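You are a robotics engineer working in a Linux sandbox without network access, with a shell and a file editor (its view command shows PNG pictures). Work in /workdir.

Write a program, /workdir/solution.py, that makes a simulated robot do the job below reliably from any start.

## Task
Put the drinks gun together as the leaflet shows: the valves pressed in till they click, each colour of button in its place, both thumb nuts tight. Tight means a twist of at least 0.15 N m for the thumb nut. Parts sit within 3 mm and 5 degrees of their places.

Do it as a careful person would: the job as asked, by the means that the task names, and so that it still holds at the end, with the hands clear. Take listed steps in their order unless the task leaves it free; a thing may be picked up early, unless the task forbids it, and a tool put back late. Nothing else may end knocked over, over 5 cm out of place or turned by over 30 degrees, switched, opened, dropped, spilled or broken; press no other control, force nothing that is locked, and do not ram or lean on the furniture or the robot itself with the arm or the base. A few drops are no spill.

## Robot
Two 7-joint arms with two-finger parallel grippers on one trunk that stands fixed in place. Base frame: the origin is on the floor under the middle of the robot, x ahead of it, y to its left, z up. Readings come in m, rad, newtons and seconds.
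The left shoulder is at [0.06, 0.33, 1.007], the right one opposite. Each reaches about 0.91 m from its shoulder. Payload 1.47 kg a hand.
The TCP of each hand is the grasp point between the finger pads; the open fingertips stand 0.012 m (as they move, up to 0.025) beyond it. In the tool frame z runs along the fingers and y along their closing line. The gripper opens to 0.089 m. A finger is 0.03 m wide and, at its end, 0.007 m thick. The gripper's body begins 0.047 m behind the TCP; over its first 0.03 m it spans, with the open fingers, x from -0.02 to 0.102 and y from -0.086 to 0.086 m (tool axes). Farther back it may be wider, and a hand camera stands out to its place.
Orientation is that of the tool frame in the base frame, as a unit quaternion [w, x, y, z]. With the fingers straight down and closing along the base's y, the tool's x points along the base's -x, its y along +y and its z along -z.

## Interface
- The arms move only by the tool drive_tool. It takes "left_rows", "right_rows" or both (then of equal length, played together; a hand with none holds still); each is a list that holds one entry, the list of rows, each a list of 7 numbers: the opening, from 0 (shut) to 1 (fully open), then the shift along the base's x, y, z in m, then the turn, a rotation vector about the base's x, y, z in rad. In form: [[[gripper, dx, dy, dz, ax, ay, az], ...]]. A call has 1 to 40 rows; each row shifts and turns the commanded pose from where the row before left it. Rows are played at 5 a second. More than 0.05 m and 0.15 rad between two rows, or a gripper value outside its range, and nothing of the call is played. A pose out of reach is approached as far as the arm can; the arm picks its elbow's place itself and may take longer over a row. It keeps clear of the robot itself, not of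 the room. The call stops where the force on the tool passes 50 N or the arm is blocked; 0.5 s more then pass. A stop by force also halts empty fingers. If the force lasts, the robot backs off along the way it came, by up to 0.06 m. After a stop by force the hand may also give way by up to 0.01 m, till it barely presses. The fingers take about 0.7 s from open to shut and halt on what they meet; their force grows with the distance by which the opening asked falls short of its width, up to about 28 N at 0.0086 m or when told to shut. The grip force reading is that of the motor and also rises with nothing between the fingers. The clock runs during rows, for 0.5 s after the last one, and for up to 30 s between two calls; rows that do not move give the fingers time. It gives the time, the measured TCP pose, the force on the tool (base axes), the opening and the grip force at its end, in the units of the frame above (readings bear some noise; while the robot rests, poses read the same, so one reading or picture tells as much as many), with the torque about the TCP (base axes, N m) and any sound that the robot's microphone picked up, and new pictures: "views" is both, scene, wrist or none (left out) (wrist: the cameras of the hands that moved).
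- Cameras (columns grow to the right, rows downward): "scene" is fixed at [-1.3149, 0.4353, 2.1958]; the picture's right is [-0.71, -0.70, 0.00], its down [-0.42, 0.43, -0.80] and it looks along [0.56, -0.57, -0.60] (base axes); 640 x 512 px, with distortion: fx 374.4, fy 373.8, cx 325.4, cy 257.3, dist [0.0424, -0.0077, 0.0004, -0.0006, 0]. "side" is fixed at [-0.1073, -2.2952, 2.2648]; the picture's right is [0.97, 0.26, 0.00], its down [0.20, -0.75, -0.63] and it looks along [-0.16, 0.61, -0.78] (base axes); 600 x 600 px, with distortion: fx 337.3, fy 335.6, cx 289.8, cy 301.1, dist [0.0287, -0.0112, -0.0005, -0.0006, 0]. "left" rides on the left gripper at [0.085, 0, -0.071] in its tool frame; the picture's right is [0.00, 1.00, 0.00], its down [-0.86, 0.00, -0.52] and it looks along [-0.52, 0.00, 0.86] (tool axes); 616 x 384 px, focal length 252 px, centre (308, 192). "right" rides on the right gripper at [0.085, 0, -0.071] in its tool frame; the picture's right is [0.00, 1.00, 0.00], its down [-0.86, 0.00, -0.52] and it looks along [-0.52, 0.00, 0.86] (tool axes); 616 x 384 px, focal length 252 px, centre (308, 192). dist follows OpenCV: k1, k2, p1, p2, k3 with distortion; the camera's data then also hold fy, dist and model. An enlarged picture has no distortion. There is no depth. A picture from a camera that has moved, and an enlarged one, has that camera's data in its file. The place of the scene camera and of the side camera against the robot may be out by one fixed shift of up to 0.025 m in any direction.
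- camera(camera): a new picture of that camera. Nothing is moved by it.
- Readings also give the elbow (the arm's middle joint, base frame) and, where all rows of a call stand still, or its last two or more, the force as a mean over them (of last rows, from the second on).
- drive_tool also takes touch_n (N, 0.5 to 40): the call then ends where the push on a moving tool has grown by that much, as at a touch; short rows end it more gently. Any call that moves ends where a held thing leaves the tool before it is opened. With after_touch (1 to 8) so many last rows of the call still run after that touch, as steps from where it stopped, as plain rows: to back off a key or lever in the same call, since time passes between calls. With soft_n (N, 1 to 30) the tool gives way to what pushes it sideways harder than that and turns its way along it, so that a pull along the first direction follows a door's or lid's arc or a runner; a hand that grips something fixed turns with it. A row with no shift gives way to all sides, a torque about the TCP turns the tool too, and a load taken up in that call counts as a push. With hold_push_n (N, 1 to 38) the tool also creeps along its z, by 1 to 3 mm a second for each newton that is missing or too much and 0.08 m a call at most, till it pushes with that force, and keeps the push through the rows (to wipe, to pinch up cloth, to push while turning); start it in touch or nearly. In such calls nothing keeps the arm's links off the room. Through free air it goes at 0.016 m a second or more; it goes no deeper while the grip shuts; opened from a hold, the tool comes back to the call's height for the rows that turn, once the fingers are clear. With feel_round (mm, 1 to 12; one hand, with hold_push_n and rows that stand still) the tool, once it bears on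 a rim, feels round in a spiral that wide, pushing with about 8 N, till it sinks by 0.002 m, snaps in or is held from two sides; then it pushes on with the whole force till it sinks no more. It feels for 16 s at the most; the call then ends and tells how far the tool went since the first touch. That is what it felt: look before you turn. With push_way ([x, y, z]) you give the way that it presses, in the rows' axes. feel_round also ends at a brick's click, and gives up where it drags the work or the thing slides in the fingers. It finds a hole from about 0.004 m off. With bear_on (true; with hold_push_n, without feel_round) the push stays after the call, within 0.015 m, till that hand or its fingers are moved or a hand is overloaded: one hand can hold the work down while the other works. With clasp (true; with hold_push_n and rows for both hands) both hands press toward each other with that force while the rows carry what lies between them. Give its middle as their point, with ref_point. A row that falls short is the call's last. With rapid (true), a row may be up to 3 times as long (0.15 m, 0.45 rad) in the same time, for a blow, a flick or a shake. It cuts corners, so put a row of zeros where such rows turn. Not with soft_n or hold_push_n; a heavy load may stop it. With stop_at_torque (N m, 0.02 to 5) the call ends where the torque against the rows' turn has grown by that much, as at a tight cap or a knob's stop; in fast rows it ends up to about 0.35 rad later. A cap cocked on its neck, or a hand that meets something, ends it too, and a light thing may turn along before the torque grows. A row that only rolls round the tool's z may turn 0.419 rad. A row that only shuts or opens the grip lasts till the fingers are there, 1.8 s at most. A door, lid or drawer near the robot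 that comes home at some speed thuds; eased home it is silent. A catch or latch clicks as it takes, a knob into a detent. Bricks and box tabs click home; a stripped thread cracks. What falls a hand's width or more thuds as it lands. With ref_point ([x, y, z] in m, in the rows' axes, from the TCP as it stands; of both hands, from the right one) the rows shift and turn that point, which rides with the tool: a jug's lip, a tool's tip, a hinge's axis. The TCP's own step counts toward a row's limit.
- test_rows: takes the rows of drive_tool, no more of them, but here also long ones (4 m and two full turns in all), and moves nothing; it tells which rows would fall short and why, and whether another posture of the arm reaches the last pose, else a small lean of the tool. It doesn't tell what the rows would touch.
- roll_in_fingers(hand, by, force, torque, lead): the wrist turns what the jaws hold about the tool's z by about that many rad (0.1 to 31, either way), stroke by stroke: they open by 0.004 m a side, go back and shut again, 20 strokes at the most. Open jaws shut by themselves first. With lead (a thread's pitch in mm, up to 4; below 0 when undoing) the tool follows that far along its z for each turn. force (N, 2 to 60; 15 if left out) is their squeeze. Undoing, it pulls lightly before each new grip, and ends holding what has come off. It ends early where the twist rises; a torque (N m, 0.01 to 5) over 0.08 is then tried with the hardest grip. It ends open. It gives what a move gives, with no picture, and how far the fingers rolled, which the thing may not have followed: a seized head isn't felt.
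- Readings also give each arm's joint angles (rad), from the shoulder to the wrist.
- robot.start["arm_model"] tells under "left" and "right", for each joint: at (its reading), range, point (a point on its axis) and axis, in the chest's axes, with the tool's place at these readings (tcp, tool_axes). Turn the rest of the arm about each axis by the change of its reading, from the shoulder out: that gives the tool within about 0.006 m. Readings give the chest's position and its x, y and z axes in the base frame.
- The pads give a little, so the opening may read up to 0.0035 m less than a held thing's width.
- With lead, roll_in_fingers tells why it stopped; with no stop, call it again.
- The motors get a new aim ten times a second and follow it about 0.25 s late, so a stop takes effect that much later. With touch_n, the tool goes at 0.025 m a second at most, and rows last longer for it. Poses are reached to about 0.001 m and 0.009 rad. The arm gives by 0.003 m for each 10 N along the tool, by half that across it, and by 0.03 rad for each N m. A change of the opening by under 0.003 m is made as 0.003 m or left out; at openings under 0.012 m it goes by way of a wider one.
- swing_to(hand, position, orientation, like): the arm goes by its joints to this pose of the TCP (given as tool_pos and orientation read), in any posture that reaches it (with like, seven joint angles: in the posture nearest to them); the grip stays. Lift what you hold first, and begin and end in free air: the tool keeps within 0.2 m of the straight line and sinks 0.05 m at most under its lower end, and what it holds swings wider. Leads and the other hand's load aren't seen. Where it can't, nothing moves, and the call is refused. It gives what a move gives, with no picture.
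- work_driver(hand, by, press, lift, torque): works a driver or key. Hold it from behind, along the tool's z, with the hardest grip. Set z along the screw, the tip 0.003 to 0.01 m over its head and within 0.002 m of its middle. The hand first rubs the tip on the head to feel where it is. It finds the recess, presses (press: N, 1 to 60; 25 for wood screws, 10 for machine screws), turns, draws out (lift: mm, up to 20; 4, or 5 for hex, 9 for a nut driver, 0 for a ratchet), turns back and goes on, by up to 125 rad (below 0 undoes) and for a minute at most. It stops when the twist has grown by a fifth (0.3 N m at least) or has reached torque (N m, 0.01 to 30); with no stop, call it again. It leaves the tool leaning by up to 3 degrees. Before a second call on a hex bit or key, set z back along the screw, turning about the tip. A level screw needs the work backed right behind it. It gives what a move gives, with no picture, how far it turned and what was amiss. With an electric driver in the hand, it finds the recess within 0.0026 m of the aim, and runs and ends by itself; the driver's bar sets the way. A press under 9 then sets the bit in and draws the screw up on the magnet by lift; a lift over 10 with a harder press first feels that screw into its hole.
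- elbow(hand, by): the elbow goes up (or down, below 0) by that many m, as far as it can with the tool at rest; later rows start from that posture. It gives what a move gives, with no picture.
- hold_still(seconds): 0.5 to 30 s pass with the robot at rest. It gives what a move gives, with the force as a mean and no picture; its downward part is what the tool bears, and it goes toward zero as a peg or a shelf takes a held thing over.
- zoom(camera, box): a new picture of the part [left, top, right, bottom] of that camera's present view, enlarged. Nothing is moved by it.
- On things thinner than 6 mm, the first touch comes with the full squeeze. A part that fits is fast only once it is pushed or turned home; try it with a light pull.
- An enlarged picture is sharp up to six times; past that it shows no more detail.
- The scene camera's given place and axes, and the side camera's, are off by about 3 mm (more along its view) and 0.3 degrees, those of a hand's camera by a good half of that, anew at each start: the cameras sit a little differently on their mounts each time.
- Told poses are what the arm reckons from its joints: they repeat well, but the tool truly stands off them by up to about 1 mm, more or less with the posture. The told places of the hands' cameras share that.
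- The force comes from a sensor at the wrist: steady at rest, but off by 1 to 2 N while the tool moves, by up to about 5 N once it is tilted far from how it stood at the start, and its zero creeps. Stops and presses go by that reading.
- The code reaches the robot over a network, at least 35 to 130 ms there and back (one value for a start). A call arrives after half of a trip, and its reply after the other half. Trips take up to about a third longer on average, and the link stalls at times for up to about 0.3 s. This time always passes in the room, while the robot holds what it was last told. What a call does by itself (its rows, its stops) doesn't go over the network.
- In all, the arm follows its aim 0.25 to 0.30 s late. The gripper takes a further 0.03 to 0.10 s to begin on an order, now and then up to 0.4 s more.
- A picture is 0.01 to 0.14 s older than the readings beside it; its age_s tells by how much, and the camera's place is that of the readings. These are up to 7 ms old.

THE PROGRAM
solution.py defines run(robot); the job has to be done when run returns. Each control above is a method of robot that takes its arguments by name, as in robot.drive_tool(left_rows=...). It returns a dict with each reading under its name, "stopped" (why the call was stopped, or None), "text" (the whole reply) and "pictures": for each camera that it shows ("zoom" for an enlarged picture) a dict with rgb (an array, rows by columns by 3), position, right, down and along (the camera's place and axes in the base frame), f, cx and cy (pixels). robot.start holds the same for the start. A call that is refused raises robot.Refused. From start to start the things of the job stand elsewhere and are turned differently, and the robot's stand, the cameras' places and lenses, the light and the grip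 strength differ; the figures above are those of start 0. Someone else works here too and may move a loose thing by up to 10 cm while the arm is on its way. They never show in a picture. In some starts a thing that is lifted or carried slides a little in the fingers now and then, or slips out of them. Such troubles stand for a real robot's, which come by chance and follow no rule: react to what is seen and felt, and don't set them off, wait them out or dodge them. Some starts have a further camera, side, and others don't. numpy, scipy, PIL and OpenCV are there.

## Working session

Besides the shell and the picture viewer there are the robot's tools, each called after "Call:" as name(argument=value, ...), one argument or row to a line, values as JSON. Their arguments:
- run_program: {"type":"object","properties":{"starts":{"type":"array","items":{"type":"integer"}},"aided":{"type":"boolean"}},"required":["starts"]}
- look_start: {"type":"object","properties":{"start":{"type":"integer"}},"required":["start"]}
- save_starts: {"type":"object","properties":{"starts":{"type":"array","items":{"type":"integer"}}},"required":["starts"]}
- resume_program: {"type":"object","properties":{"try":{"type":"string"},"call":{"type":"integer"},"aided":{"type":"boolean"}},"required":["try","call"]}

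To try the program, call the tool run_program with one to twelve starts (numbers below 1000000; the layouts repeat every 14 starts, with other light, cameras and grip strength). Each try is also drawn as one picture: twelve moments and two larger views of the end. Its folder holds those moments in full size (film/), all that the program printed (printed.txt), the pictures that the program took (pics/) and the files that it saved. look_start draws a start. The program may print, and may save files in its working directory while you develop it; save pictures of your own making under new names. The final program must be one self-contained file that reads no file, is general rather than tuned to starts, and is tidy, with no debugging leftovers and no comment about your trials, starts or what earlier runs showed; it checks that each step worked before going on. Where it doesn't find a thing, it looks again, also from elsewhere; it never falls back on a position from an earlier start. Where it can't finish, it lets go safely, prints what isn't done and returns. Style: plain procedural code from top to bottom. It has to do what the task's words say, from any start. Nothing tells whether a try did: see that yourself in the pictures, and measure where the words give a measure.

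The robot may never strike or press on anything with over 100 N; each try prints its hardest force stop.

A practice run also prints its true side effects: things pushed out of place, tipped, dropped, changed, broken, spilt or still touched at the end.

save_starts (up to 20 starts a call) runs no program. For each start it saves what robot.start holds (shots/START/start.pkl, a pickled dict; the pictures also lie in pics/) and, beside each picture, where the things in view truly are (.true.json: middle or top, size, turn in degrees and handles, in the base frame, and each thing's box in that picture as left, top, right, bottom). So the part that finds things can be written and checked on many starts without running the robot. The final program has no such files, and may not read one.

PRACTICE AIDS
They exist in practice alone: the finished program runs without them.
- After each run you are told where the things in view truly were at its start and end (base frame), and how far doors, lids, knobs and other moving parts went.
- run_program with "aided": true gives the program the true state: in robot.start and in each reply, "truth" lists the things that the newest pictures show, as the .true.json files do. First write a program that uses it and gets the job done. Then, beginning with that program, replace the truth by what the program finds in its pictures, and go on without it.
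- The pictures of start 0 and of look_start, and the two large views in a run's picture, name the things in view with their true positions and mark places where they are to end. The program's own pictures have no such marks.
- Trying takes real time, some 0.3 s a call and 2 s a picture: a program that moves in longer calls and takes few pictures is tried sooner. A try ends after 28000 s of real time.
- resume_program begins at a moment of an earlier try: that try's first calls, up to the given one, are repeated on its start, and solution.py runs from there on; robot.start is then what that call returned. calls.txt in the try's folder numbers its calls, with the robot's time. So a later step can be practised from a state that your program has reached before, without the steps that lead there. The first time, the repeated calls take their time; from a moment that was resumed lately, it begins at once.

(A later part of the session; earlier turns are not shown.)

```bash
cd /workdir && cat src/g_stray.py src/g_tip.py
```

```text
# ---------------------------------------------------------------- parts that have fallen or been moved

def colour_spots(pic, before, name):
    """Points, each with a score, where the colour of a round part shows that no known part explains."""
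    alike, blur = likeness(pic, name), 4.5 * MM * pic["f"] / (pic["eye"][2] - table_height())
    score = alike * (0.4 + 0.6 * (1 if pic is before else novelty(pic, before)))
    for kind, place, axes in known_parts():
        if kind in ("button", "nut") or name in ("valve", "white button"):
            outline = np.int32(project(pic, place + 1.15 * part_points(kind) @ axes.T).clip(-9999, 9999))
            score *= cv2.fillConvexPoly(np.ones(score.shape), cv2.convexHull(outline), 0.5 * (kind in PLATES))
    score = cv2.GaussianBlur(score, (0, 0), blur) - 0.7 * cv2.GaussianBlur(alike, (0, 0), 3 * blur)
    rows, columns = np.nonzero((score == maximum_filter(score, 21)) & (score > 0.06))
    blocks, spots = obstacles(), []
    for value, *pixel in sorted(zip(score[rows, columns], columns, rows), reverse=True)[:8]:
        ray = np.linspace(on_level(pic, pixel, table_height() + 0.12), on_level(pic, pixel, table_height()), 120)
        clear = gaps(ray, blocks).min(axis=1)
        landing = np.argmax(clear < MM)
        spots += [(value, ray[max(landing - 6, 0)], 0.0), (0.5 * value, ray[np.argmax(clear < 6 * MM)], 0.0)]
    return spots


def suspects(name, views):
    """Points, the likeliest first, where a missing part may be, each with a guess at its yaw."""
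    if name in PLATES:
        spots = [spot for pic, _ in views for height in (0.015, 0.045, 0.09)
                 for spot in hole_patterns(pic, table_height() + height, PLATES[name]["hole"])]
    else:
        spots = [spot for pic, before in views for spot in colour_spots(pic, before, name)]
    chosen = []
    for _, point, yaw in sorted(spots, key=lambda spot: -spot[0]):
        if in_kit_area(point, 0.1) and all(np.linalg.norm(point - other) > 0.018 for other, _ in chosen):
            chosen.append((point, yaw))
    return chosen


def two_looks(point, span):
    """Two pictures of what lies at a point, from places well apart that have a clear sight of it."""
    ball, blocks = point + 8 * MM * np.vstack([np.eye(3), -np.eye(3)[:2]]), obstacles()

    def drawback(spot):
        sight = sight_lines(ball, spot + 0.19 * UP, 0.15, 3 * MM)[:, 2:]
        return np.mean(gaps(sight, blocks).min(axis=(1, 2)) < 0) + np.linalg.norm(spot - point)

    spots = [point + state["gun"][1] @ [x, y, 0] for x in (-0.05, 0.01, 0.06)
             for y in (-0.2, -0.13, -0.06, 0.0, 0.06, 0.13, 0.2)]
    pics, eyes = [], []
    for spot in sorted(spots, key=drawback):
        if all(np.linalg.norm(spot - other) > 0.1 for other in eyes):
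            try:
                pic = look(look_down(spot, 0.19, yaw_of(state["gun"][1])), point, span)
            except Trouble:
                continue
            if not pics or np.linalg.norm(pic["eye"] - pics[0]["eye"]) > 0.07:
                pics.append(pic)
                eyes.append(spot)
            if len(pics) == 2:
                return pics
    raise Trouble("a place can't be seen from two sides")


def tipped(yaw, tilt):
    """The axes of a round part whose top has fallen by tilt toward yaw."""
    return about_z(yaw) @ turn([0, tilt, 0])


def fit_stray(pics, name, point, yaw):
    """Fit a part in any attitude near a point to two pictures. Gives its pose and how well it fits."""
    ray = unit(point - pics[0]["eye"])
    side = unit(np.cross(ray, pics[1]["eye"] - point))
    if name in PLATES:
        attitudes = [about_z(yaw + askew) @ turn([roll, pitch, 0]) for askew in (-0.08, -0.04, 0, 0.04, 0.08)
                     for roll in (-0.6, -0.35, 0, 0.35, 0.6) for pitch in (-0.6, -0.35, 0, 0.35, 0.6)]
        stages = (1, (10, 10, 0), 0, 2.5, 12), (2, (3, 3, 27), 0, 2.5, 5), (2, (2, 2, 4), 0.2, 2.5, 2)
    else:
        attitudes = [tipped(2 * np.pi * share / count, np.radians(tilt)) for tilt, count in
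                     ((0, 1), (35, 10), (68, 20), (92, 24), (115, 20), (145, 10), (180, 1)) for share in range(count)]
        stages = (1, (15, 15, 0), 0, 1.3, 20), (2, (2, 2, 18), 0, 1.3, 6), (2, (1, 1, 2.5), 0.2, 1.2, 1)
    fits = [((point - middle_of(kind_of(name), 0, axes), axes), 0.0) for axes in attitudes]
    for count, reaches, lean, step, kept in (*stages, (2, (0.6, 0.6, 1.2), 0.04, 0.8, 1)):
        slides = [slide(way, reach * MM) for way, reach in zip((side, np.cross(ray, side), ray), reaches) if reach]
        fits = [match_part(pics[:count], name, start, slides + [
            spin(axis, lean * share) for axis, share in zip(start[1].T, (1, 1, 0.15 * (name in PLATES))) if lean * share],
            step=step * MM, polished=int(lean > 0)) for start, _ in fits]
        fits = sorted(fits, key=lambda fit: -fit[1])[:kept]
    return fits[0]


def settled(kind, place, axes):
    """A measured pose, made level if it nearly is and put down on what is right under it."""
    middle = middle_of(kind, place, axes)
    if abs(axes[2, 2]) > np.cos(0.04 if kind in PLATES else 0.12):
        axes = Rotation.align_vectors([UP * np.sign(axes[2, 2])], [axes[:, 2]])[0].as_matrix() @ axes
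    place = middle - middle_of(kind, 0, axes)
    points, blocks = place + part_points(kind) @ axes.T, obstacles()
    heights = points[:, 2:] - blocks[:, -1]
    over = (gaps(points * [1, 1, 0], solid(blocks) - [0, 0, 0, 0, 0, 0, 1, 0]) < -MM) & (heights > -4 * MM)
    gap = heights[over & (blocks[:, -1] < middle[2])].min(initial=1.0)
    return place - UP * gap * (gap < 4 * MM), axes


def locate(name, point, yaw):
    """Look closely whether a part that is not known yet rests near a point. Gives it, or None."""
    kind = kind_of(name)
    pics = two_looks(point, 0.17 if kind in PLATES else 0.08)
    patterns = hole_patterns(pics[0], point[2], PLATES[kind]["hole"]) if kind in PLATES else []
    point, yaw = next((spot for score, *spot in patterns if score > 0.35 and np.linalg.norm(spot[0] - point) < 0.045),
                      (point, yaw))
    fitted, support = fit_stray(pics, name, point, yaw)
    place, axes = settled(kind, *fitted)
    gap = gaps(fitted[0] + part_points(kind) @ fitted[1].T, obstacles()).min()
    known = any(other[0] == kind and np.linalg.norm(middle_of(*other) - middle_of(kind, place, axes)) < 8 * MM
                for other in known_parts())
    log("locate", name, point / MM, middle_of(kind, *fitted) / MM, axes[:, 2], support, "gap", gap / MM, known)  #DEV
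    if support < (0.5 if kind in PLATES else 0.38) or known:
        return None
    if kind in STACKS and axes[2, 2] > 0.999:
        axes = about_z(label_yaw(pics[0], place, yaw_of(state["gun"][1])) if kind == "button" else 0)
    rests = -3.6 * MM < gap < 5 * MM or (kind in STACKS and axes[2, 2] > 0.95)
    sure = rests and support > (0.62 if kind in PLATES else 0.42)
    return {"kind": kind, "name": name, "pose": (place, axes), "support": support, "sure": sure}


def still_there(part, pics):
    fits = [match_part([pic], part["name"], part["pose"], level_slides(2.5 * MM), step=0.8 * MM, polished=1)
            for pic in pics]
    log("  still", part["name"], np.array([support for _, support in fits]))  #DEV
    return max(support for _, support in fits) > 0.45


def take_stock():
    """Look the table over again: keep the parts that are where they were, and search for the others."""
    views, doubtful = look_over(USUAL_VIEWS), []
    state["loose"] = [part for part in state["loose"] if still_there(part, [pic for pic, _ in views])]
    for further in (False, True):
        names = [name for name in dict.fromkeys(state["wanted"]) if missing(name)]
        if names and further:
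            views = look_over(FURTHER_VIEWS)
        for name in names:
            for point, yaw in suspects(name, views)[:8]:
                part = locate(name, point, yaw) if missing(name) else None
                if part:
                    (state["loose"] if part["sure"] else doubtful).append(part)
    for part in sorted(doubtful, key=lambda part: -part["support"]):
        if missing(part["name"]):
            state["loose"].append(part)


# ---------------------------------------------------------------- setting parts right

def bite(kind, offset, turned):
    """Where the two pads meet a round part, and how much of its length they then hold.

    The part's pose is given in the tool's axes, from the middle of the pads' ends.
    """
    def under_pads(points, margin):
        return (np.abs(points[..., 0]) < 0.015 - margin) & (points[..., 2] < -margin)

    heights = np.arange(0.5 * MM, part_height(kind), MM)
    radii = STACKS[kind][np.searchsorted(STACKS[kind][:, 2], heights), 0]
    core = offset + heights[:, None] * turned[:, 2]
    skin = core[:, None] + radii[:, None, None] * (circle(0, 0, 0, 1, 24)[:, :3] @ turned.T)
    covered = skin[under_pads(skin, -MM), 1]
    if not len(covered):
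        return 0.0, 0.0, 0.0
    low, high = covered.min(), covered.max()
    if abs(turned[1, 2]) < 0.01:
        return low, high, MM * np.sum(under_pads(core, 1.5 * MM) & (2 * radii > high - low - 3.2 * MM))
    ends = [np.abs(skin[..., 1] - end) < 1.5 * MM for end in (low, high)]
    return low, high, 16 * MM * min(under_pads(skin[end], MM).mean() for end in ends)


def way_down(kind, offset, turned):
    """The tilt at which best to set down a part held so, and what that costs: least if it then stands."""
    axis = turned[:, 2]
    upright = np.arctan2(axis[0], -axis[2])
    for further, slack, cost in ((0, 0.3 if kind == "button" else 0.26, 0), (np.pi / 2, 0.25, 12),
                                 (-np.pi / 2, 0.25, 12), (np.pi, 0.2, 24)):
        wanted = wrap(upright + further)
        tilt = np.clip(wanted, TILTS[0], TILTS[-1])
        up = UP @ leaning(0, tilt)
        spare = -0.015 * abs(up[0]) - ((offset + part_points(kind) @ turned.T) @ up).min()
        if abs(tilt - wanted) <= slack and spare > (-2 if cost else 1.5) * MM:
            return tilt, cost + 12 * abs(tilt - wanted) + max(0, 3 - spare / MM)
    return 0.0, np.inf


def loose_grips(part):
    """The ways to grip a round part however it lies, each with what it costs to set the part right from there.

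    A part that lies nearly square to the pads is taken to come square; another one can only be moved.
    """
    kind, (place, axes) = part["kind"], part["pose"]
    middle, lowest = middle_of(kind, place, axes), (place + part_points(kind) @ axes.T)[:, 2].min()
    for angle, tilt in itertools.product(np.radians(np.arange(0, 360, 12)), TILTS):
        yaw = np.arctan2(axes[1, 2], axes[0, 2]) + angle
        tool = leaning(yaw, tilt)
        reach, hand = min((reach_cost(hand, (middle, tool)) + 3 * (hand != state["working"]), hand) for hand in HANDS)
        turned = tool.T @ axes
        askew = abs(turned[1, 2])
        if askew < 0.22:
            turned = Rotation.align_vectors([turned[:, 2] * [1, 0, 1]], [turned[:, 2]])[0].as_matrix() @ turned
        for ahead, height in itertools.product(np.arange(-21, 22, 3.0), (2, 4, 5.4, 7, 10, 14, 19)) if reach < np.inf else ():
            corner = np.append(middle[:2], lowest + height * MM) + ahead * MM * heading(yaw)
            tips = corner + tool[:, 0] * (0.015 if tilt >= 0 else -0.015)
            offset = (middle - tips) @ tool - middle_of(kind, 0, turned)
            low, high, length = bite(kind, offset, turned)
            if length >= 5 * MM and high - low > 9 * MM:
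                end_tilt, cost = way_down(kind, offset, turned) if askew < 0.22 else (tilt, 18 + 6 * (askew < 0.97))
                shift = np.array([0, (low + high) / 2, -fingertip(high - low)])
                yield {"cost": cost + reach + 15 * askew * (askew < 0.22) + max(0, 5 - length / (2 * MM)), "hand": hand,
                       "yaw": yaw, "target": (tips + tool @ shift, tool), "width": high - low,
                       "in_hand": (offset - shift, turned), "end_tilt": end_tilt}


def approach_to(target, points, blocks):
    """A path to a pose, from above or else from behind, and what it costs for want of room."""
    cost, behind = crowding(points, target, solid(blocks)), (target[0] - 0.04 * heading(yaw_of(target[1])), target[1])
    if np.isfinite(cost) or not np.isfinite(crowding(points, target, blocks)):
        return [raised(target, 0.04), target], cost
    path = [raised(behind, 0.04), behind, target]
    return path, 3 + max(crowding(points, step, blocks) for step in steps_along(path))


def best_grips(part):
    """The best few grips for which there is room, each with an opening and an approach."""
    blocks, found = obstacles(part), []
    for grip in sorted(loose_grips(part), key=lambda grip: grip["cost"]):
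        if not np.isfinite(grip["cost"]) or (len(found) > 5 and grip["cost"] > found[5]["cost"]):
            break
        between_pads = np.vstack([pad_points(share * grip["width"]) for share in (0.0, 0.5, 1.0)])
        for opening, extra in ((grip["width"] + 13 * MM, 0), (grip["width"] + 8 * MM, 4)):
            approach, cost = approach_to(grip["target"], np.vstack([hand_points(opening), between_pads]), blocks)
            if np.isfinite(cost):
                found.append(dict(grip, cost=grip["cost"] + cost + extra, opening=opening, approach=approach))
        found.sort(key=lambda grip: grip["cost"])
    return found[:6]


def ways_out(part, outline, blocks):
    """Level shifts, the best first and each with its cost, that give a part more room and keep it on its support."""
    kind, foot, found = part["kind"], outline[:, 2].min(), []
    walls, hands = blocks[blocks[:, -1] > foot + 2.5 * MM], np.zeros((0, 3))
    if kind in PLATES:
        walls = walls[(gaps(outline * [1, 1, 0], solid(walls)).min(axis=0) > 0) | (walls[:, -1] > outline[:, 2].max())]
        picks = [pick_pose(part, angle, (0.65, 0, 0, 5 * MM)) for angle in (0, np.pi)]
        place, axes = min(picks, key=lambda pick: min(reach_cost(hand, pick) for hand in HANDS))
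        hands = place + hand_points(GRIPS[kind]["take"]) @ axes.T

    def hindrance(shift):
        if kind in PLATES:
            return 600 * (4 * MM - gaps(hands + shift, solid(blocks[1:])).min(axis=0)).clip(0).sum()
        return 400 * (0.025 - gaps(outline + shift, solid(walls)).min(axis=1)).clip(0).mean()

    def farthest(shift):
        return ((outline + shift - state["gun"][0]) @ state["gun"][1][:, 0]).max()

    for angle, length in itertools.product(np.radians(np.arange(0, 360, 15)), (0.012, 0.02, 0.03, 0.045, 0.06, 0.08)):
        shift = length * heading(angle)
        clear = gaps(outline + np.linspace(0, shift, 12)[:, None], walls).min(axis=(1, 2))
        under = np.append(outline.mean(axis=0)[:2], foot - 13 * MM - REST_HEIGHT * (kind in PLATES)) + shift
        x, y, _ = (under - state["gun"][0]) @ state["gun"][1]
        supported = gaps(under, solid(blocks)).min() < -8 * MM and x > -0.24 and abs(y) < 0.24
        free = clear.min() > min(clear[0], 0) - 2.5 * MM and farthest(shift) < max(0.095, farthest(0))
        if supported and free and hindrance(shift) < min(hindrance(0) - 0.6, 0.9 * hindrance(0)):
            found.append((20 + hindrance(shift) + 50 * length - clear.min().clip(None, 0) / MM, shift))
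    return sorted(found, key=lambda way: way[0])


def best_sweep(part):
    """The best way for the shut fingertips to push a hemmed-in part out from behind, or to draw it out by its top."""
    (place, axes), blocks, points, best = part["pose"], obstacles(part), hand_points(0.0), {"cost": np.inf}
    outline = place + part_points(part["kind"]) @ axes.T
    crowns = np.array(part_blocks(part["kind"], place, axes))[:, [0, 1, -1]]
    top, low = crowns[:, 2].max(), np.append(outline.mean(axis=0)[:2], outline[:, 2].min())
    low[2] += min(3.5 * MM, 0.4 * part_height(part["kind"]))
    if part["kind"] in PLATES:
        crowns = place + np.array([[x, y, part_height(part["kind"])] for x in (-0.012, 0.012) for y in (-0.02, 0, 0.02)]) @ axes.T
        top = crowns[:, 2].min()
    shifts = ways_out(part, outline, blocks)
    for (cost, shift), quarter, tilt in itertools.product(shifts, range(4), (0, 0.3, 0.6, 0.9, 1.15)):
        if cost > best["cost"]:
            break
        way = unit(shift)
        tool = leaning(np.arctan2(way[1], way[0]) + quarter * np.pi / 2, tilt)
        placed = points @ tool.T
        tip = placed[placed[:, 2] < placed[:, 2].min() + 0.1 * MM].mean(axis=0)
        placed += low - tip
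        back = (placed[placed[:, 2] < top] @ way).max(initial=low @ way) - (outline @ way).min() + 3 * MM
        strokes = [(low - tip - back * way, shift + 3 * MM * way, 0.0)]
        rolling = np.linalg.norm(np.cross(shift, axes[:, 2])) * (abs(axes[2, 2]) < 0.9)
        strokes += [(crown - tip, shift, 3 * MM) for crown in crowns if crown[2] > top - 3 * MM and rolling < 0.015]
        for (start, stroke, press), hand in itertools.product(strokes, HANDS):
            ends = (start, tool), (start + stroke, tool)
            total = cost + 3 * tilt + 200 * rolling + 3 * (hand != state["working"])
            total += max(reach_cost(hand, end) for end in ends)
            if total < best["cost"]:
                (way_in, entering), (way_back, leaving) = (approach_to(end, points, blocks) for end in ends)
                total += max(entering, leaving, crowding(points, between(*ends, 0.5), blocks))
                if total < best["cost"]:
                    best = {"cost": total, "hand": hand, "in": way_in, "out": way_back[::-1], "press": press}
    return best


def next_grip_cost(hand, spot, axis, blocks):
    """How awkward it will be to stand up a part that lies at a spot, which takes a nearly level hand at its top end."""
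    yaw, opening = np.arctan2(-axis[1], -axis[0]), GRIPS[state["held"]["kind"]]["take"]
    cost = pose_cost(hand, corner_pose(spot + 4 * MM * UP, yaw, TILTS[-1], opening), hand_points(opening), blocks)
    return min(cost, 20 + 8 * abs(wrap(yaw - bearing(hand, spot))))


def clear_spot(hand, tilt):
    """The tool's pose, at this tilt, for setting the held round part down where it is easy to take again."""
    blocks, options, (offset, turned) = obstacles(), [], state["held"]["in_hand"]
    points = np.vstack([hand_points(state["held"]["width"] + 9 * MM), load_points()])
    for x, y in itertools.product(np.arange(-0.235, 0.05, 0.025), np.arange(-0.2, 0.22, 0.025)):
        spot = on_gun([x, y, -GUN_HEIGHT])
        space = gaps(spot[None], solid(blocks[1:])).min()
        for swivel in (0, 0.4, -0.4, 0.8, -0.8, 1.3, -1.3, 1.8, -1.8, 2.3, -2.3) if space > 0.022 else ():
            axes = leaning(bearing(hand, spot) + swivel, tilt)
            place = spot - axes @ middle_of(state["held"]["kind"], offset, turned)
            place[2] = spot[2] - (points @ axes.T)[:, 2].min()
            cost = pose_cost(hand, (place, axes), points, blocks[1:]) + max(0, 5 - space / 0.01) ** 2
            axis = axes @ turned[:, 2]
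            if np.isfinite(cost):
                cost += next_grip_cost(hand, spot, axis, blocks) if abs(axis[2]) < 0.8 else 0
                options.append((cost + 6 * np.linalg.norm(place - pose(hand)[0]), (place, axes)))
    options = [target for _, target in sorted(options, key=lambda option: option[0])]
    if not options:
        raise Trouble("there is no free spot to set it down")
    return next((target for target in options[:40:4] if reachable(hand, [raised(target, 0.06), target])), options[0])


def set_down(hand, target):
    """Lower the held part to a pose of the tool till it touches, let it go and rise. Gives its middle."""
    travel(hand, raised(target, 0.04))
    move(hand, raised(target, 9 * MM), pace=0.02, settle=2)
    feel_down(hand, 15 * MM, touch=2.0)
    middle, opening = middle_of(state["held"]["kind"], *held_pose(hand)), state["held"]["width"] + 9 * MM
    state["held"] = None
    set_jaws(hand, opening)
    lift(hand, 0.045)
    return middle


def find_again(part, point):
    """Measure a part that has just been put at a point, and count it among the loose ones. Gives it anew."""
    state["loose"] = [other for other in state["loose"] if other is not part]
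    part = locate(part["name"], point, yaw_of(part["pose"][1]))
    if part is None:
        raise Trouble("it did not stay where it was put")
    state["loose"].append(part)
    return part


def sweep_out(part, sweep):
    """Move a part along its support with the shut fingertips. Gives it anew."""
    hand, start, end = sweep["hand"], sweep["in"][-1], sweep["out"][0]
    log("SWEEP", part["name"], hand, sweep["cost"], (end[0] - start[0]) / MM, sweep["press"], "yaw", yaw_of(start[1]), start[1][2, 0], len(sweep["in"]), len(sweep["out"]))  #DEV
    use(hand)
    state["mishaps"].append(start)
    come_to(hand, sweep["in"][0], 0.0, yaw_of(state["gun"][1]))
    if go(hand, *[raised(step, sweep["press"]) for step in sweep["in"][1:]], pace=5 * MM, touch_n=4):
        raise Trouble("the fingers met something on their way to it")
    if sweep["press"]:
        feel_down(hand, 2 * sweep["press"], touch=2.0)
    if sweep["press"] and part["kind"] in PLATES:
        bear_down(hand, 7)
    go(hand, (state["aim"][hand][0] + end[0] - start[0], end[1]), pace=4 * MM, touch_n=7 + 7 * (part["kind"] in PLATES))
    short = (pose(hand)[0] - end[0]) * [1, 1, 0]
    move(hand, *[(place + short + sweep["press"] * UP, axes) for place, axes in sweep["out"]], pace=7 * MM)
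    return find_again(part, middle_of(part["kind"], *part["pose"]) + end[0] - start[0] + short)


def set_right(part, grips):
    """Move a round part that has fallen over, or stands awkwardly, a step nearer to standing free. Gives it anew."""
    hand = grips[0]["hand"]
    use(hand)
    if hand not in state["calibrated"]:
        look_down(part["pose"][0], 0.25, yaw_of(state["gun"][1]), hand)
    grip = next((grip for grip in grips if grip["hand"] == hand and reachable(hand, grip["approach"])), grips[0])
    log("REGRIP", part["name"], hand, grip["cost"], "yaw", grip["yaw"], "tilt", np.arctan2(grip["target"][1][2, 0], -grip["target"][1][2, 2]), grip["end_tilt"], "axis", grip["in_hand"][1][:, 2], len(grip["approach"]), grip["width"], grip["opening"])  #DEV
    come_to(hand, grip["approach"][0], grip["opening"], yaw_of(state["gun"][1]))
    seen = part["pose"][0]
    measure_loose(hand, part)
    approach = [(place + part["pose"][0] - seen, axes) for place, axes in grip["approach"]]
    move(hand, approach[0], settle=1)
    grasp(hand, part, approach, grip["width"], 0.025, grip["in_hand"])
    state["held"]["end_tilt"] = grip["end_tilt"]
    move(hand, *[raised(step, 1.5 * MM) for step in approach[::-1]], pace=7 * MM)
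    return find_again(part, set_down(hand, clear_spot(hand, grip["end_tilt"])))


def back_off():
    """After trouble: rise, and set down what the hand still holds where it can be taken again."""
    hand, held = state["working"], state["held"]
    if holding(hand) and not go(hand, raised(pose(hand), 0.045), pace=5 * MM, touch_n=12):
        offset, turned = held["in_hand"]
        if held["kind"] in PLATES:
            axes = held["pose"][1] @ turned.T
            set_down(hand, (held["pose"][0] - axes @ offset, axes))
        else:
            set_down(hand, clear_spot(hand, held.get("end_tilt", np.arctan2(turned[0, 2], -turned[2, 2]))))
        return
    state["held"] = None
    if state["jaws"][hand] == 0:
        set_jaws(hand, min(float(reading(hand, "opening")) + 6 * MM, FULL_OPENING))
    place, axes = pose(hand)
    if room(hand_points(state["jaws"][hand]), (place, axes), solid(obstacles()[1:])) < -3 * MM and axes[2, 0] > 0.8:
        place = place - 0.04 * heading(yaw_of(axes))
    go(hand, (place, axes), raised((place, axes), 0.045), pace=0.01)
```

```bash
cd /workdir && cat src/h_job.py devhooks.py; cat L
```

```text
# ---------------------------------------------------------------- the job

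def feel_top(hand, point, yaw, tilt, above, opening=0.0):
    """Touch a level top near point with the fingertips. Gives the pose for point and the height over it."""
    target = corner_pose(point, yaw, tilt, opening)
    state["jaws"][hand] = opening
    move(hand, raised(target, above + 6 * MM), settle=2)
    settle_at(hand, raised(target, above))
    touched = feel_down(hand, above + 7 * MM)
    height = pose(hand)[0][2] - target[0][2] - 0.4 * MM
    log("top", touched, (pose(hand)[0] - target[0]) / MM)  #DEV
    if not touched or height < -4.5 * MM:
        raise Trouble("it is not in its place")
    return target, height


def press_home(plan, left):
    """Press a valve that stands in its bore with the shut fingers till it clicks."""
    hand, top = plan["hand"], on_gun(plan["seat"]) + part_height("valve") * UP
    lift(hand, 0.02)
    for _ in range(3):
        target, _ = feel_top(hand, top, plan["yaw"], plan["tilt"], left + 4 * MM)
        clicked = any("snap" in str(bear_down(hand, push).get("heard")) for push in (14, 21, 27, 33, 38, 43))
        bear_down(hand, 3)
        height = pose(hand)[0][2] - target[0][2]
        log("pressed", clicked, height / MM)  #DEV
        move(hand, raised(target, 0.03), pace=0.012)
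        if height < (4 if clicked else 2.5) * MM:
            return
    raise Trouble("it did not click home")


def pat_down(plan, left):
    """Feel with the fingertips on its long edges whether a plate lies on its seat, and work it down if not."""
    hand, (kind, seat) = plan["hand"], state["built"][-1]
    lift(hand, 0.03)
    for push in (4, 7, 10, 14, 0):
        target, left = feel_top(hand, on_gun(seat) + part_height(kind) * UP, plan["yaw"], plan["tilt"],
                                left + 4 * MM, opening=0.046)
        if left < 1.5 * MM or not push:
            break
        bear_down(hand, push)
        wiggle(hand)
    move(hand, raised(target, 0.04), pace=0.012)
    if left > 2.8 * MM:
        raise Trouble("it does not lie flat on its seat")


def round_the_stud(stud, start, angle):
    count = int(np.ceil(abs(angle) / 0.11))
    return [(stud + about_z(a) @ (start[0] - stud), about_z(a) @ start[1]) for a in np.linspace(0, angle, count + 1)[1:]]


def start_thread(plan):
    """Turn the nut on its stud under a light push till a light pull no longer lifts it."""
    hand, stud, start = plan["hand"], held_pose(plan["hand"])[0], pose(plan["hand"])
    for _ in range(9):
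        preload = give(hand)[:3, :3] @ (-2.5 * UP)
        stroke = [start] + round_the_stud(stud, start, -NUT_STROKE)
        if go(hand, *[(place + preload, axes) for place, axes in stroke], stop_at_torque=0.25):
            return
        end = stroke[-1]
        go(hand, (end[0] - preload, end[1]), settle=3)
        pull = force(hand)[2]
        log("pull", pull, (pose(hand)[0] - end[0]) / MM)  #DEV
        go(hand, end)
        if pull < -1.2:
            return
        held = state["held"]
        release(hand)
        move(hand, *round_the_stud(stud, end, NUT_STROKE), settle=1)
        set_jaws(hand, 0.0)
        state["held"] = held
        if not holding(hand):
            raise Trouble("the nut fell off its stud")
    raise Trouble("the nut did not take the thread")


def tighten(plan):
    """Spin a started nut down by stroking its rim with the pads, then turn it tight in a grip.

    It is tight once three strokes in a row meet the twist asked. Each is then played to its end
    with the pads slipping, because a hand that was stopped swings back a little.
    """
    hand, tilt, first = plan["hand"], plan["tilt"], plan["yaw"]
    yaw, foot, opening = first - NUT_STROKE / 2, on_gun(plan["seat"]), GRIPS["nut"]["release"]

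    def beside(ahead, left):
        return grip_pose("nut", foot + about_z(yaw) @ [ahead * MM, left * MM, 0], yaw, tilt)

    def spin_down(cycles):
        move(hand, beside(0, 0), pace=0.01)
        strokes = [beside(*corner) for corner in ((-9, -7), (0, -7), (9, -7), (9, 7), (0, 7), (-9, 7))]
        go(hand, beside(-9, 0), *strokes * cycles, beside(-9, 0), beside(0, 0))

    def thread_left():
        move(hand, raised(beside(0, 0), 0.022))
        _, height = feel_top(hand, foot + part_height("nut") * UP, yaw, tilt, 8 * MM, opening=0.012)
        move(hand, raised(beside(0, 0), 0.022))
        set_jaws(hand, opening)
        return height

    def twist(least):
        start = grip_pose("nut", foot, first, tilt)
        move(hand, start, pace=0.01, settle=1)
        if set_jaws(hand, 0.0) < 0.018:
            raise Trouble("the nut is not on its stud")
        stroke = round_the_stud(foot, start, -NUT_STROKE)
        resisted = "torque" in (go(hand, *stroke, stop_at_torque=least) or "")
        log("stroke", least, resisted, yaw_of(pose(hand)[1]) - first)  #DEV
        if resisted:
            go(hand, stroke[-1])
        set_jaws(hand, opening)
        return resisted

    spin_down(27)
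    for again, least in enumerate((0.22, 0.22, 0.22, 0.2, 0.2, 0.18, 0.16)):
        tight = twist(least) and twist(least) and twist(least)
        left = thread_left()
        if tight and left < (2.2 + 0.25 * again) * MM:
            return
        spin_down(int(np.clip(4 + left / (0.25 * MM), 4, 24)))
    raise Trouble("the nut did not come tight")


def check_seated(name, plan):
    """Look at the gun from above: a button or a plate has to show on its seat."""
    kind, seat = state["built"][-1]
    pic = inspect_gun(plan["hand"], plan["yaw"])
    if kind not in ("valve", "nut"):
        place = on_gun(seat)
        (found, _), support = match_part([pic], name, (place, state["gun"][1]), level_slides(4 * MM), step=0.8 * MM)
        log("seated", name, (found - place) / MM, support)  #DEV
        if support < 0.28 or np.linalg.norm(found - place) > 2.8 * MM:
            raise Trouble("it does not sit in its place")


def loose_part(name):
    """The loose part of this name to take next: one that has strayed, else the nearest."""
    parts = [part for part in state["loose"] if part["name"] == name]
    if not parts:
        raise Trouble("it is nowhere to be seen")
    shoulder = state["shoulder"][state["working"]]
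    return min(parts, key=lambda part: np.linalg.norm(part["pose"][0] - shoulder) - ("sure" in part))


def fetch(part, seats):
    """Take a part, after setting it right if it can't be taken well as it lies. Gives the plan for it."""
    for _ in range(8):
        plan = best_plan(part, seats)
        bother = plan["pick_cost"] if plan else np.inf
        grips = best_grips(part) if part["kind"] in STACKS and bother > 14 else []
        least = min([bother - 8] + [grip["cost"] for grip in grips])
        sweep = best_sweep(part) if least > 22 else None
        if sweep and sweep["cost"] < least:
            part = sweep_out(part, sweep)
        elif grips and grips[0]["cost"] + 8 < bother:
            part = set_right(part, grips)
        elif plan:
            log("PLAN", part["name"], plan["hand"], "cost", plan["cost"], bother, plan["style"], "yaws", yaw_of(plan["pick"][1]), plan["yaw"])  #DEV
            hand, yaw = state["seen_from"] or (None, 0.0)
            if hand != plan["hand"] or (part["kind"] in PLATES and abs(wrap(yaw - plan["yaw"])) > 0.3):
                inspect_gun(plan["hand"], plan["yaw"])
            take(part, plan)
            return plan
        else:
            break
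    raise Trouble("no hand has the room and the reach to take it and put it in")


def sits_on(part, seat):
    offset = part["pose"][0] - on_gun(seat)
    return np.hypot(*offset[:2]) < 3.5 * MM and offset[2] < ENTRIES[part["kind"]]["rim"] and part["pose"][1][2, 2] > 0.99


def return_to(part, plan):
    """Come back to a part that already sits on its seat, and grip it if it is a nut. Gives its height over the seat."""
    hand, kind = plan["hand"], part["kind"]
    inspect_gun(hand, plan["yaw"])
    left = part["pose"][0][2] - on_gun(plan["seat"])[2]
    part["pose"] = on_gun(plan["seat"]) + left * UP, part["pose"][1]
    target = grip_pose(kind, part["pose"][0], plan["yaw"], plan["tilt"])
    state["jaws"][hand] = GRIPS[kind]["release"]
    travel(hand, raised(target, 0.04))
    state["loose"] = [other for other in state["loose"] if other is not part]
    if kind == "nut":
        grasp(hand, part, [raised(target, 0.04), target], GRIPS[kind]["width"])
    return left + 2 * MM


def install(name, places):
    """Fetch a part and fit it at a free one of these places; after trouble, look round and try again."""
    kind, count, plan = kind_of(name), len(state["built"]), None
    seats = [place + SEAT_HEIGHTS[kind] * UP for place in places]
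    seats = [seat for seat in seats if not any(np.allclose(seat, taken) for _, taken in state["built"])]
    for attempt in range(9):
        try:
            if attempt:
                back_off()
            if plan and kind == "button" and missing(name):
                state["loose"].append({"kind": kind, "name": name, "pose": (on_gun(plan["seat"]), state["gun"][1])})
            if attempt or missing(name):
                take_stock()
                snapshot()  #DEV
            part = loose_part(name)
            if plan and sits_on(part, plan["seat"]):
                left = return_to(part, plan)
            else:
                plan = fetch(part, seats)
                left = insert(plan)
            if kind == "nut":
                start_thread(plan)
            if state["held"]:
                release(plan["hand"])
            state["built"].append((kind, plan["seat"]))
            if kind == "valve":
                press_home(plan, left)
            elif kind in PLATES:
                pat_down(plan, left)
            elif kind == "nut":
                tighten(plan)
            else:
                lift(plan["hand"], 0.03)
            check_seated(name, plan)
            state["wanted"].remove(name)
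            checkpoint(f"b{count + 1}")  #DEV
            return
        except Trouble as trouble:
            print(f"{name}: {trouble}")
            log("TROUBLE", name, trouble)  #DEV
            del state["built"][count:]
            state["seen_from"] = None
    raise Trouble(f"the {name} could not be fitted")


def stand_clear():
    """Leave the working hand empty and away from the work."""
    if state["working"] and state["gun"] is not None and state["wanted"]:
        with contextlib.suppress(Trouble):
            back_off()
    if state["working"] and not holding(state["working"]):
        with contextlib.suppress(Trouble):
            park(state["working"])


def run(robot):
    steps = [("valve", [bore]) for bore in BORES] + [("retainer", [np.zeros(3)])]
    steps += [(f"{colour} button", [bore]) for colour, bore in zip(LEAFLET_COLOURS, BORES)]
    steps += [("face plate", [np.zeros(3)]), ("nut", STUDS), ("nut", STUDS)]
    begin(robot)
    state["wanted"] = [name for name, _ in steps]
    try:
        find_gun()
        state["gun"] = raised(state["gun"], feel_handle(state["working"]))
        survey_kit()
        checkpoint("b0")  #DEV
        for name, places in steps:
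            install(name, places)
        print("The drinks gun is put together.")
    except Trouble as trouble:
        print(f"Stopped: {trouble}. Not done: {', '.join(state['wanted'])}.")
    stand_clear()

# ---- dev hooks
import pickle as _pk, re as _re, time as _time
np.set_printoptions(precision=2, suppress=True, linewidth=200)
_N = [0]; _T = [None]; _LOG = open('log.txt', 'w')
def log(*a):
    print(f"[{_N[0]}]", *[round(float(x), 3) if isinstance(x, (float, np.floating)) else x for x in a], file=_LOG, flush=True)
def trace(control, arguments, reply):
    _N[0] += 1
    if 'truth' in reply: _T[0] = reply['truth']
    if control in ('zoom', 'camera'): return
    hands = [h for h in HANDS if h + '_rows' in arguments or arguments.get('hand') == h] or (list(HANDS) if control == 'hold_still' else [])
    extra = [l for l in reply['text'].split('\n') if not _re.match(r'(clock|left_|right_|chest|(left|right) joints allow)', l)]
    opts = {k: v for k, v in arguments.items() if not k.endswith('_rows') and k not in ('hand','like','position','orientation')}
    extra = [l for l in extra if not l.startswith('stops so far')]
    newkeys = [k for k in reply if not _re.match(r'(clock|left|right|chest|text|stopped|pictures|truth|stops|heard)', k)]
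    if newkeys: extra.append(str({k: reply[k] for k in newkeys}))
    if control == 'test_rows':
        log('  test', extra); return
    for h in hands:
        log(' ', control[:5], h[0], len(arguments.get(h + '_rows', [[]])[0]), opts or '', 't', reply['clock'], np.array(reply[h + '_tool_pos']) * 1000, 'F', reply.get(h + '_mean force', reply[h + '_contact_force']), 'M', reply[h + '_moment'], 'w', round(reply[h + '_opening'] * 1000, 1), reply[h + '_gripper_force'], 'j', np.array(reply[h + '_joint angles']), _re.sub(r'; the commanded pose now.*got','',' | '.join(extra)).replace('the force on the tool changed by as much as was asked','touch'))
def keep(pic):
    d = {k: v for k, v in pic.items() if k != 'rgb'}
    d['png'] = cv2.imencode('.png', pic['rgb'].astype(np.uint8))[1]
    d['state'] = {k: v for k, v in state.items() if k not in ('robot', 'reading', 'first_views')}
    pic['n'] = d['n'] = _N[0]; d['truth'] = _T[0]
    _pk.dump(d, open(f'p{_N[0]:04d}.pkl', 'wb'))

def checkpoint(name):
    log('CHECKPOINT', name)
    _pk.dump((_N[0], {k: v for k, v in state.items() if k != 'robot' and (k != 'first_views' or name == 'b0')}), open(f'cp_{name}.pkl', 'wb'))
def restore(robot, run, name):
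    n, d = _pk.load(open(f'/workdir/runs/{run}/cp_{name}.pkl', 'rb')); _N[0] = n
    state.update(d); state['robot'] = robot
    state['first_views'] = _pk.load(open(f'/workdir/runs/{run}/cp_b0.pkl', 'rb'))[1]['first_views']
E3 = np.eye(3)
def restore_at(robot, run, name, n, **jaws):
    restore(robot, run, name); _N[0] = n; state['reading'] = robot.start
    for h in HANDS: state['aim'][h] = pose(h)
    state['jaws'].update(jaws)
def snapshot():
    r = state['robot'].camera(camera='side' if 'side' in state['robot'].start['pictures'] else 'scene'); _N[0] += 1
    if 'truth' in r:
        log('TRUTH', *[f"{t['name'][:6]}{t['centre']}t{t['tilt']}y{t['yaw']}" for t in r['truth']])
#!/bin/bash
# L [run dir] : compact log
R=${1:-$(ls -d /workdir/runs/* | tail -1)}
sed -E 's/ j \[[^]]*\]//; s/  +/ /g' $R/log.txt
```

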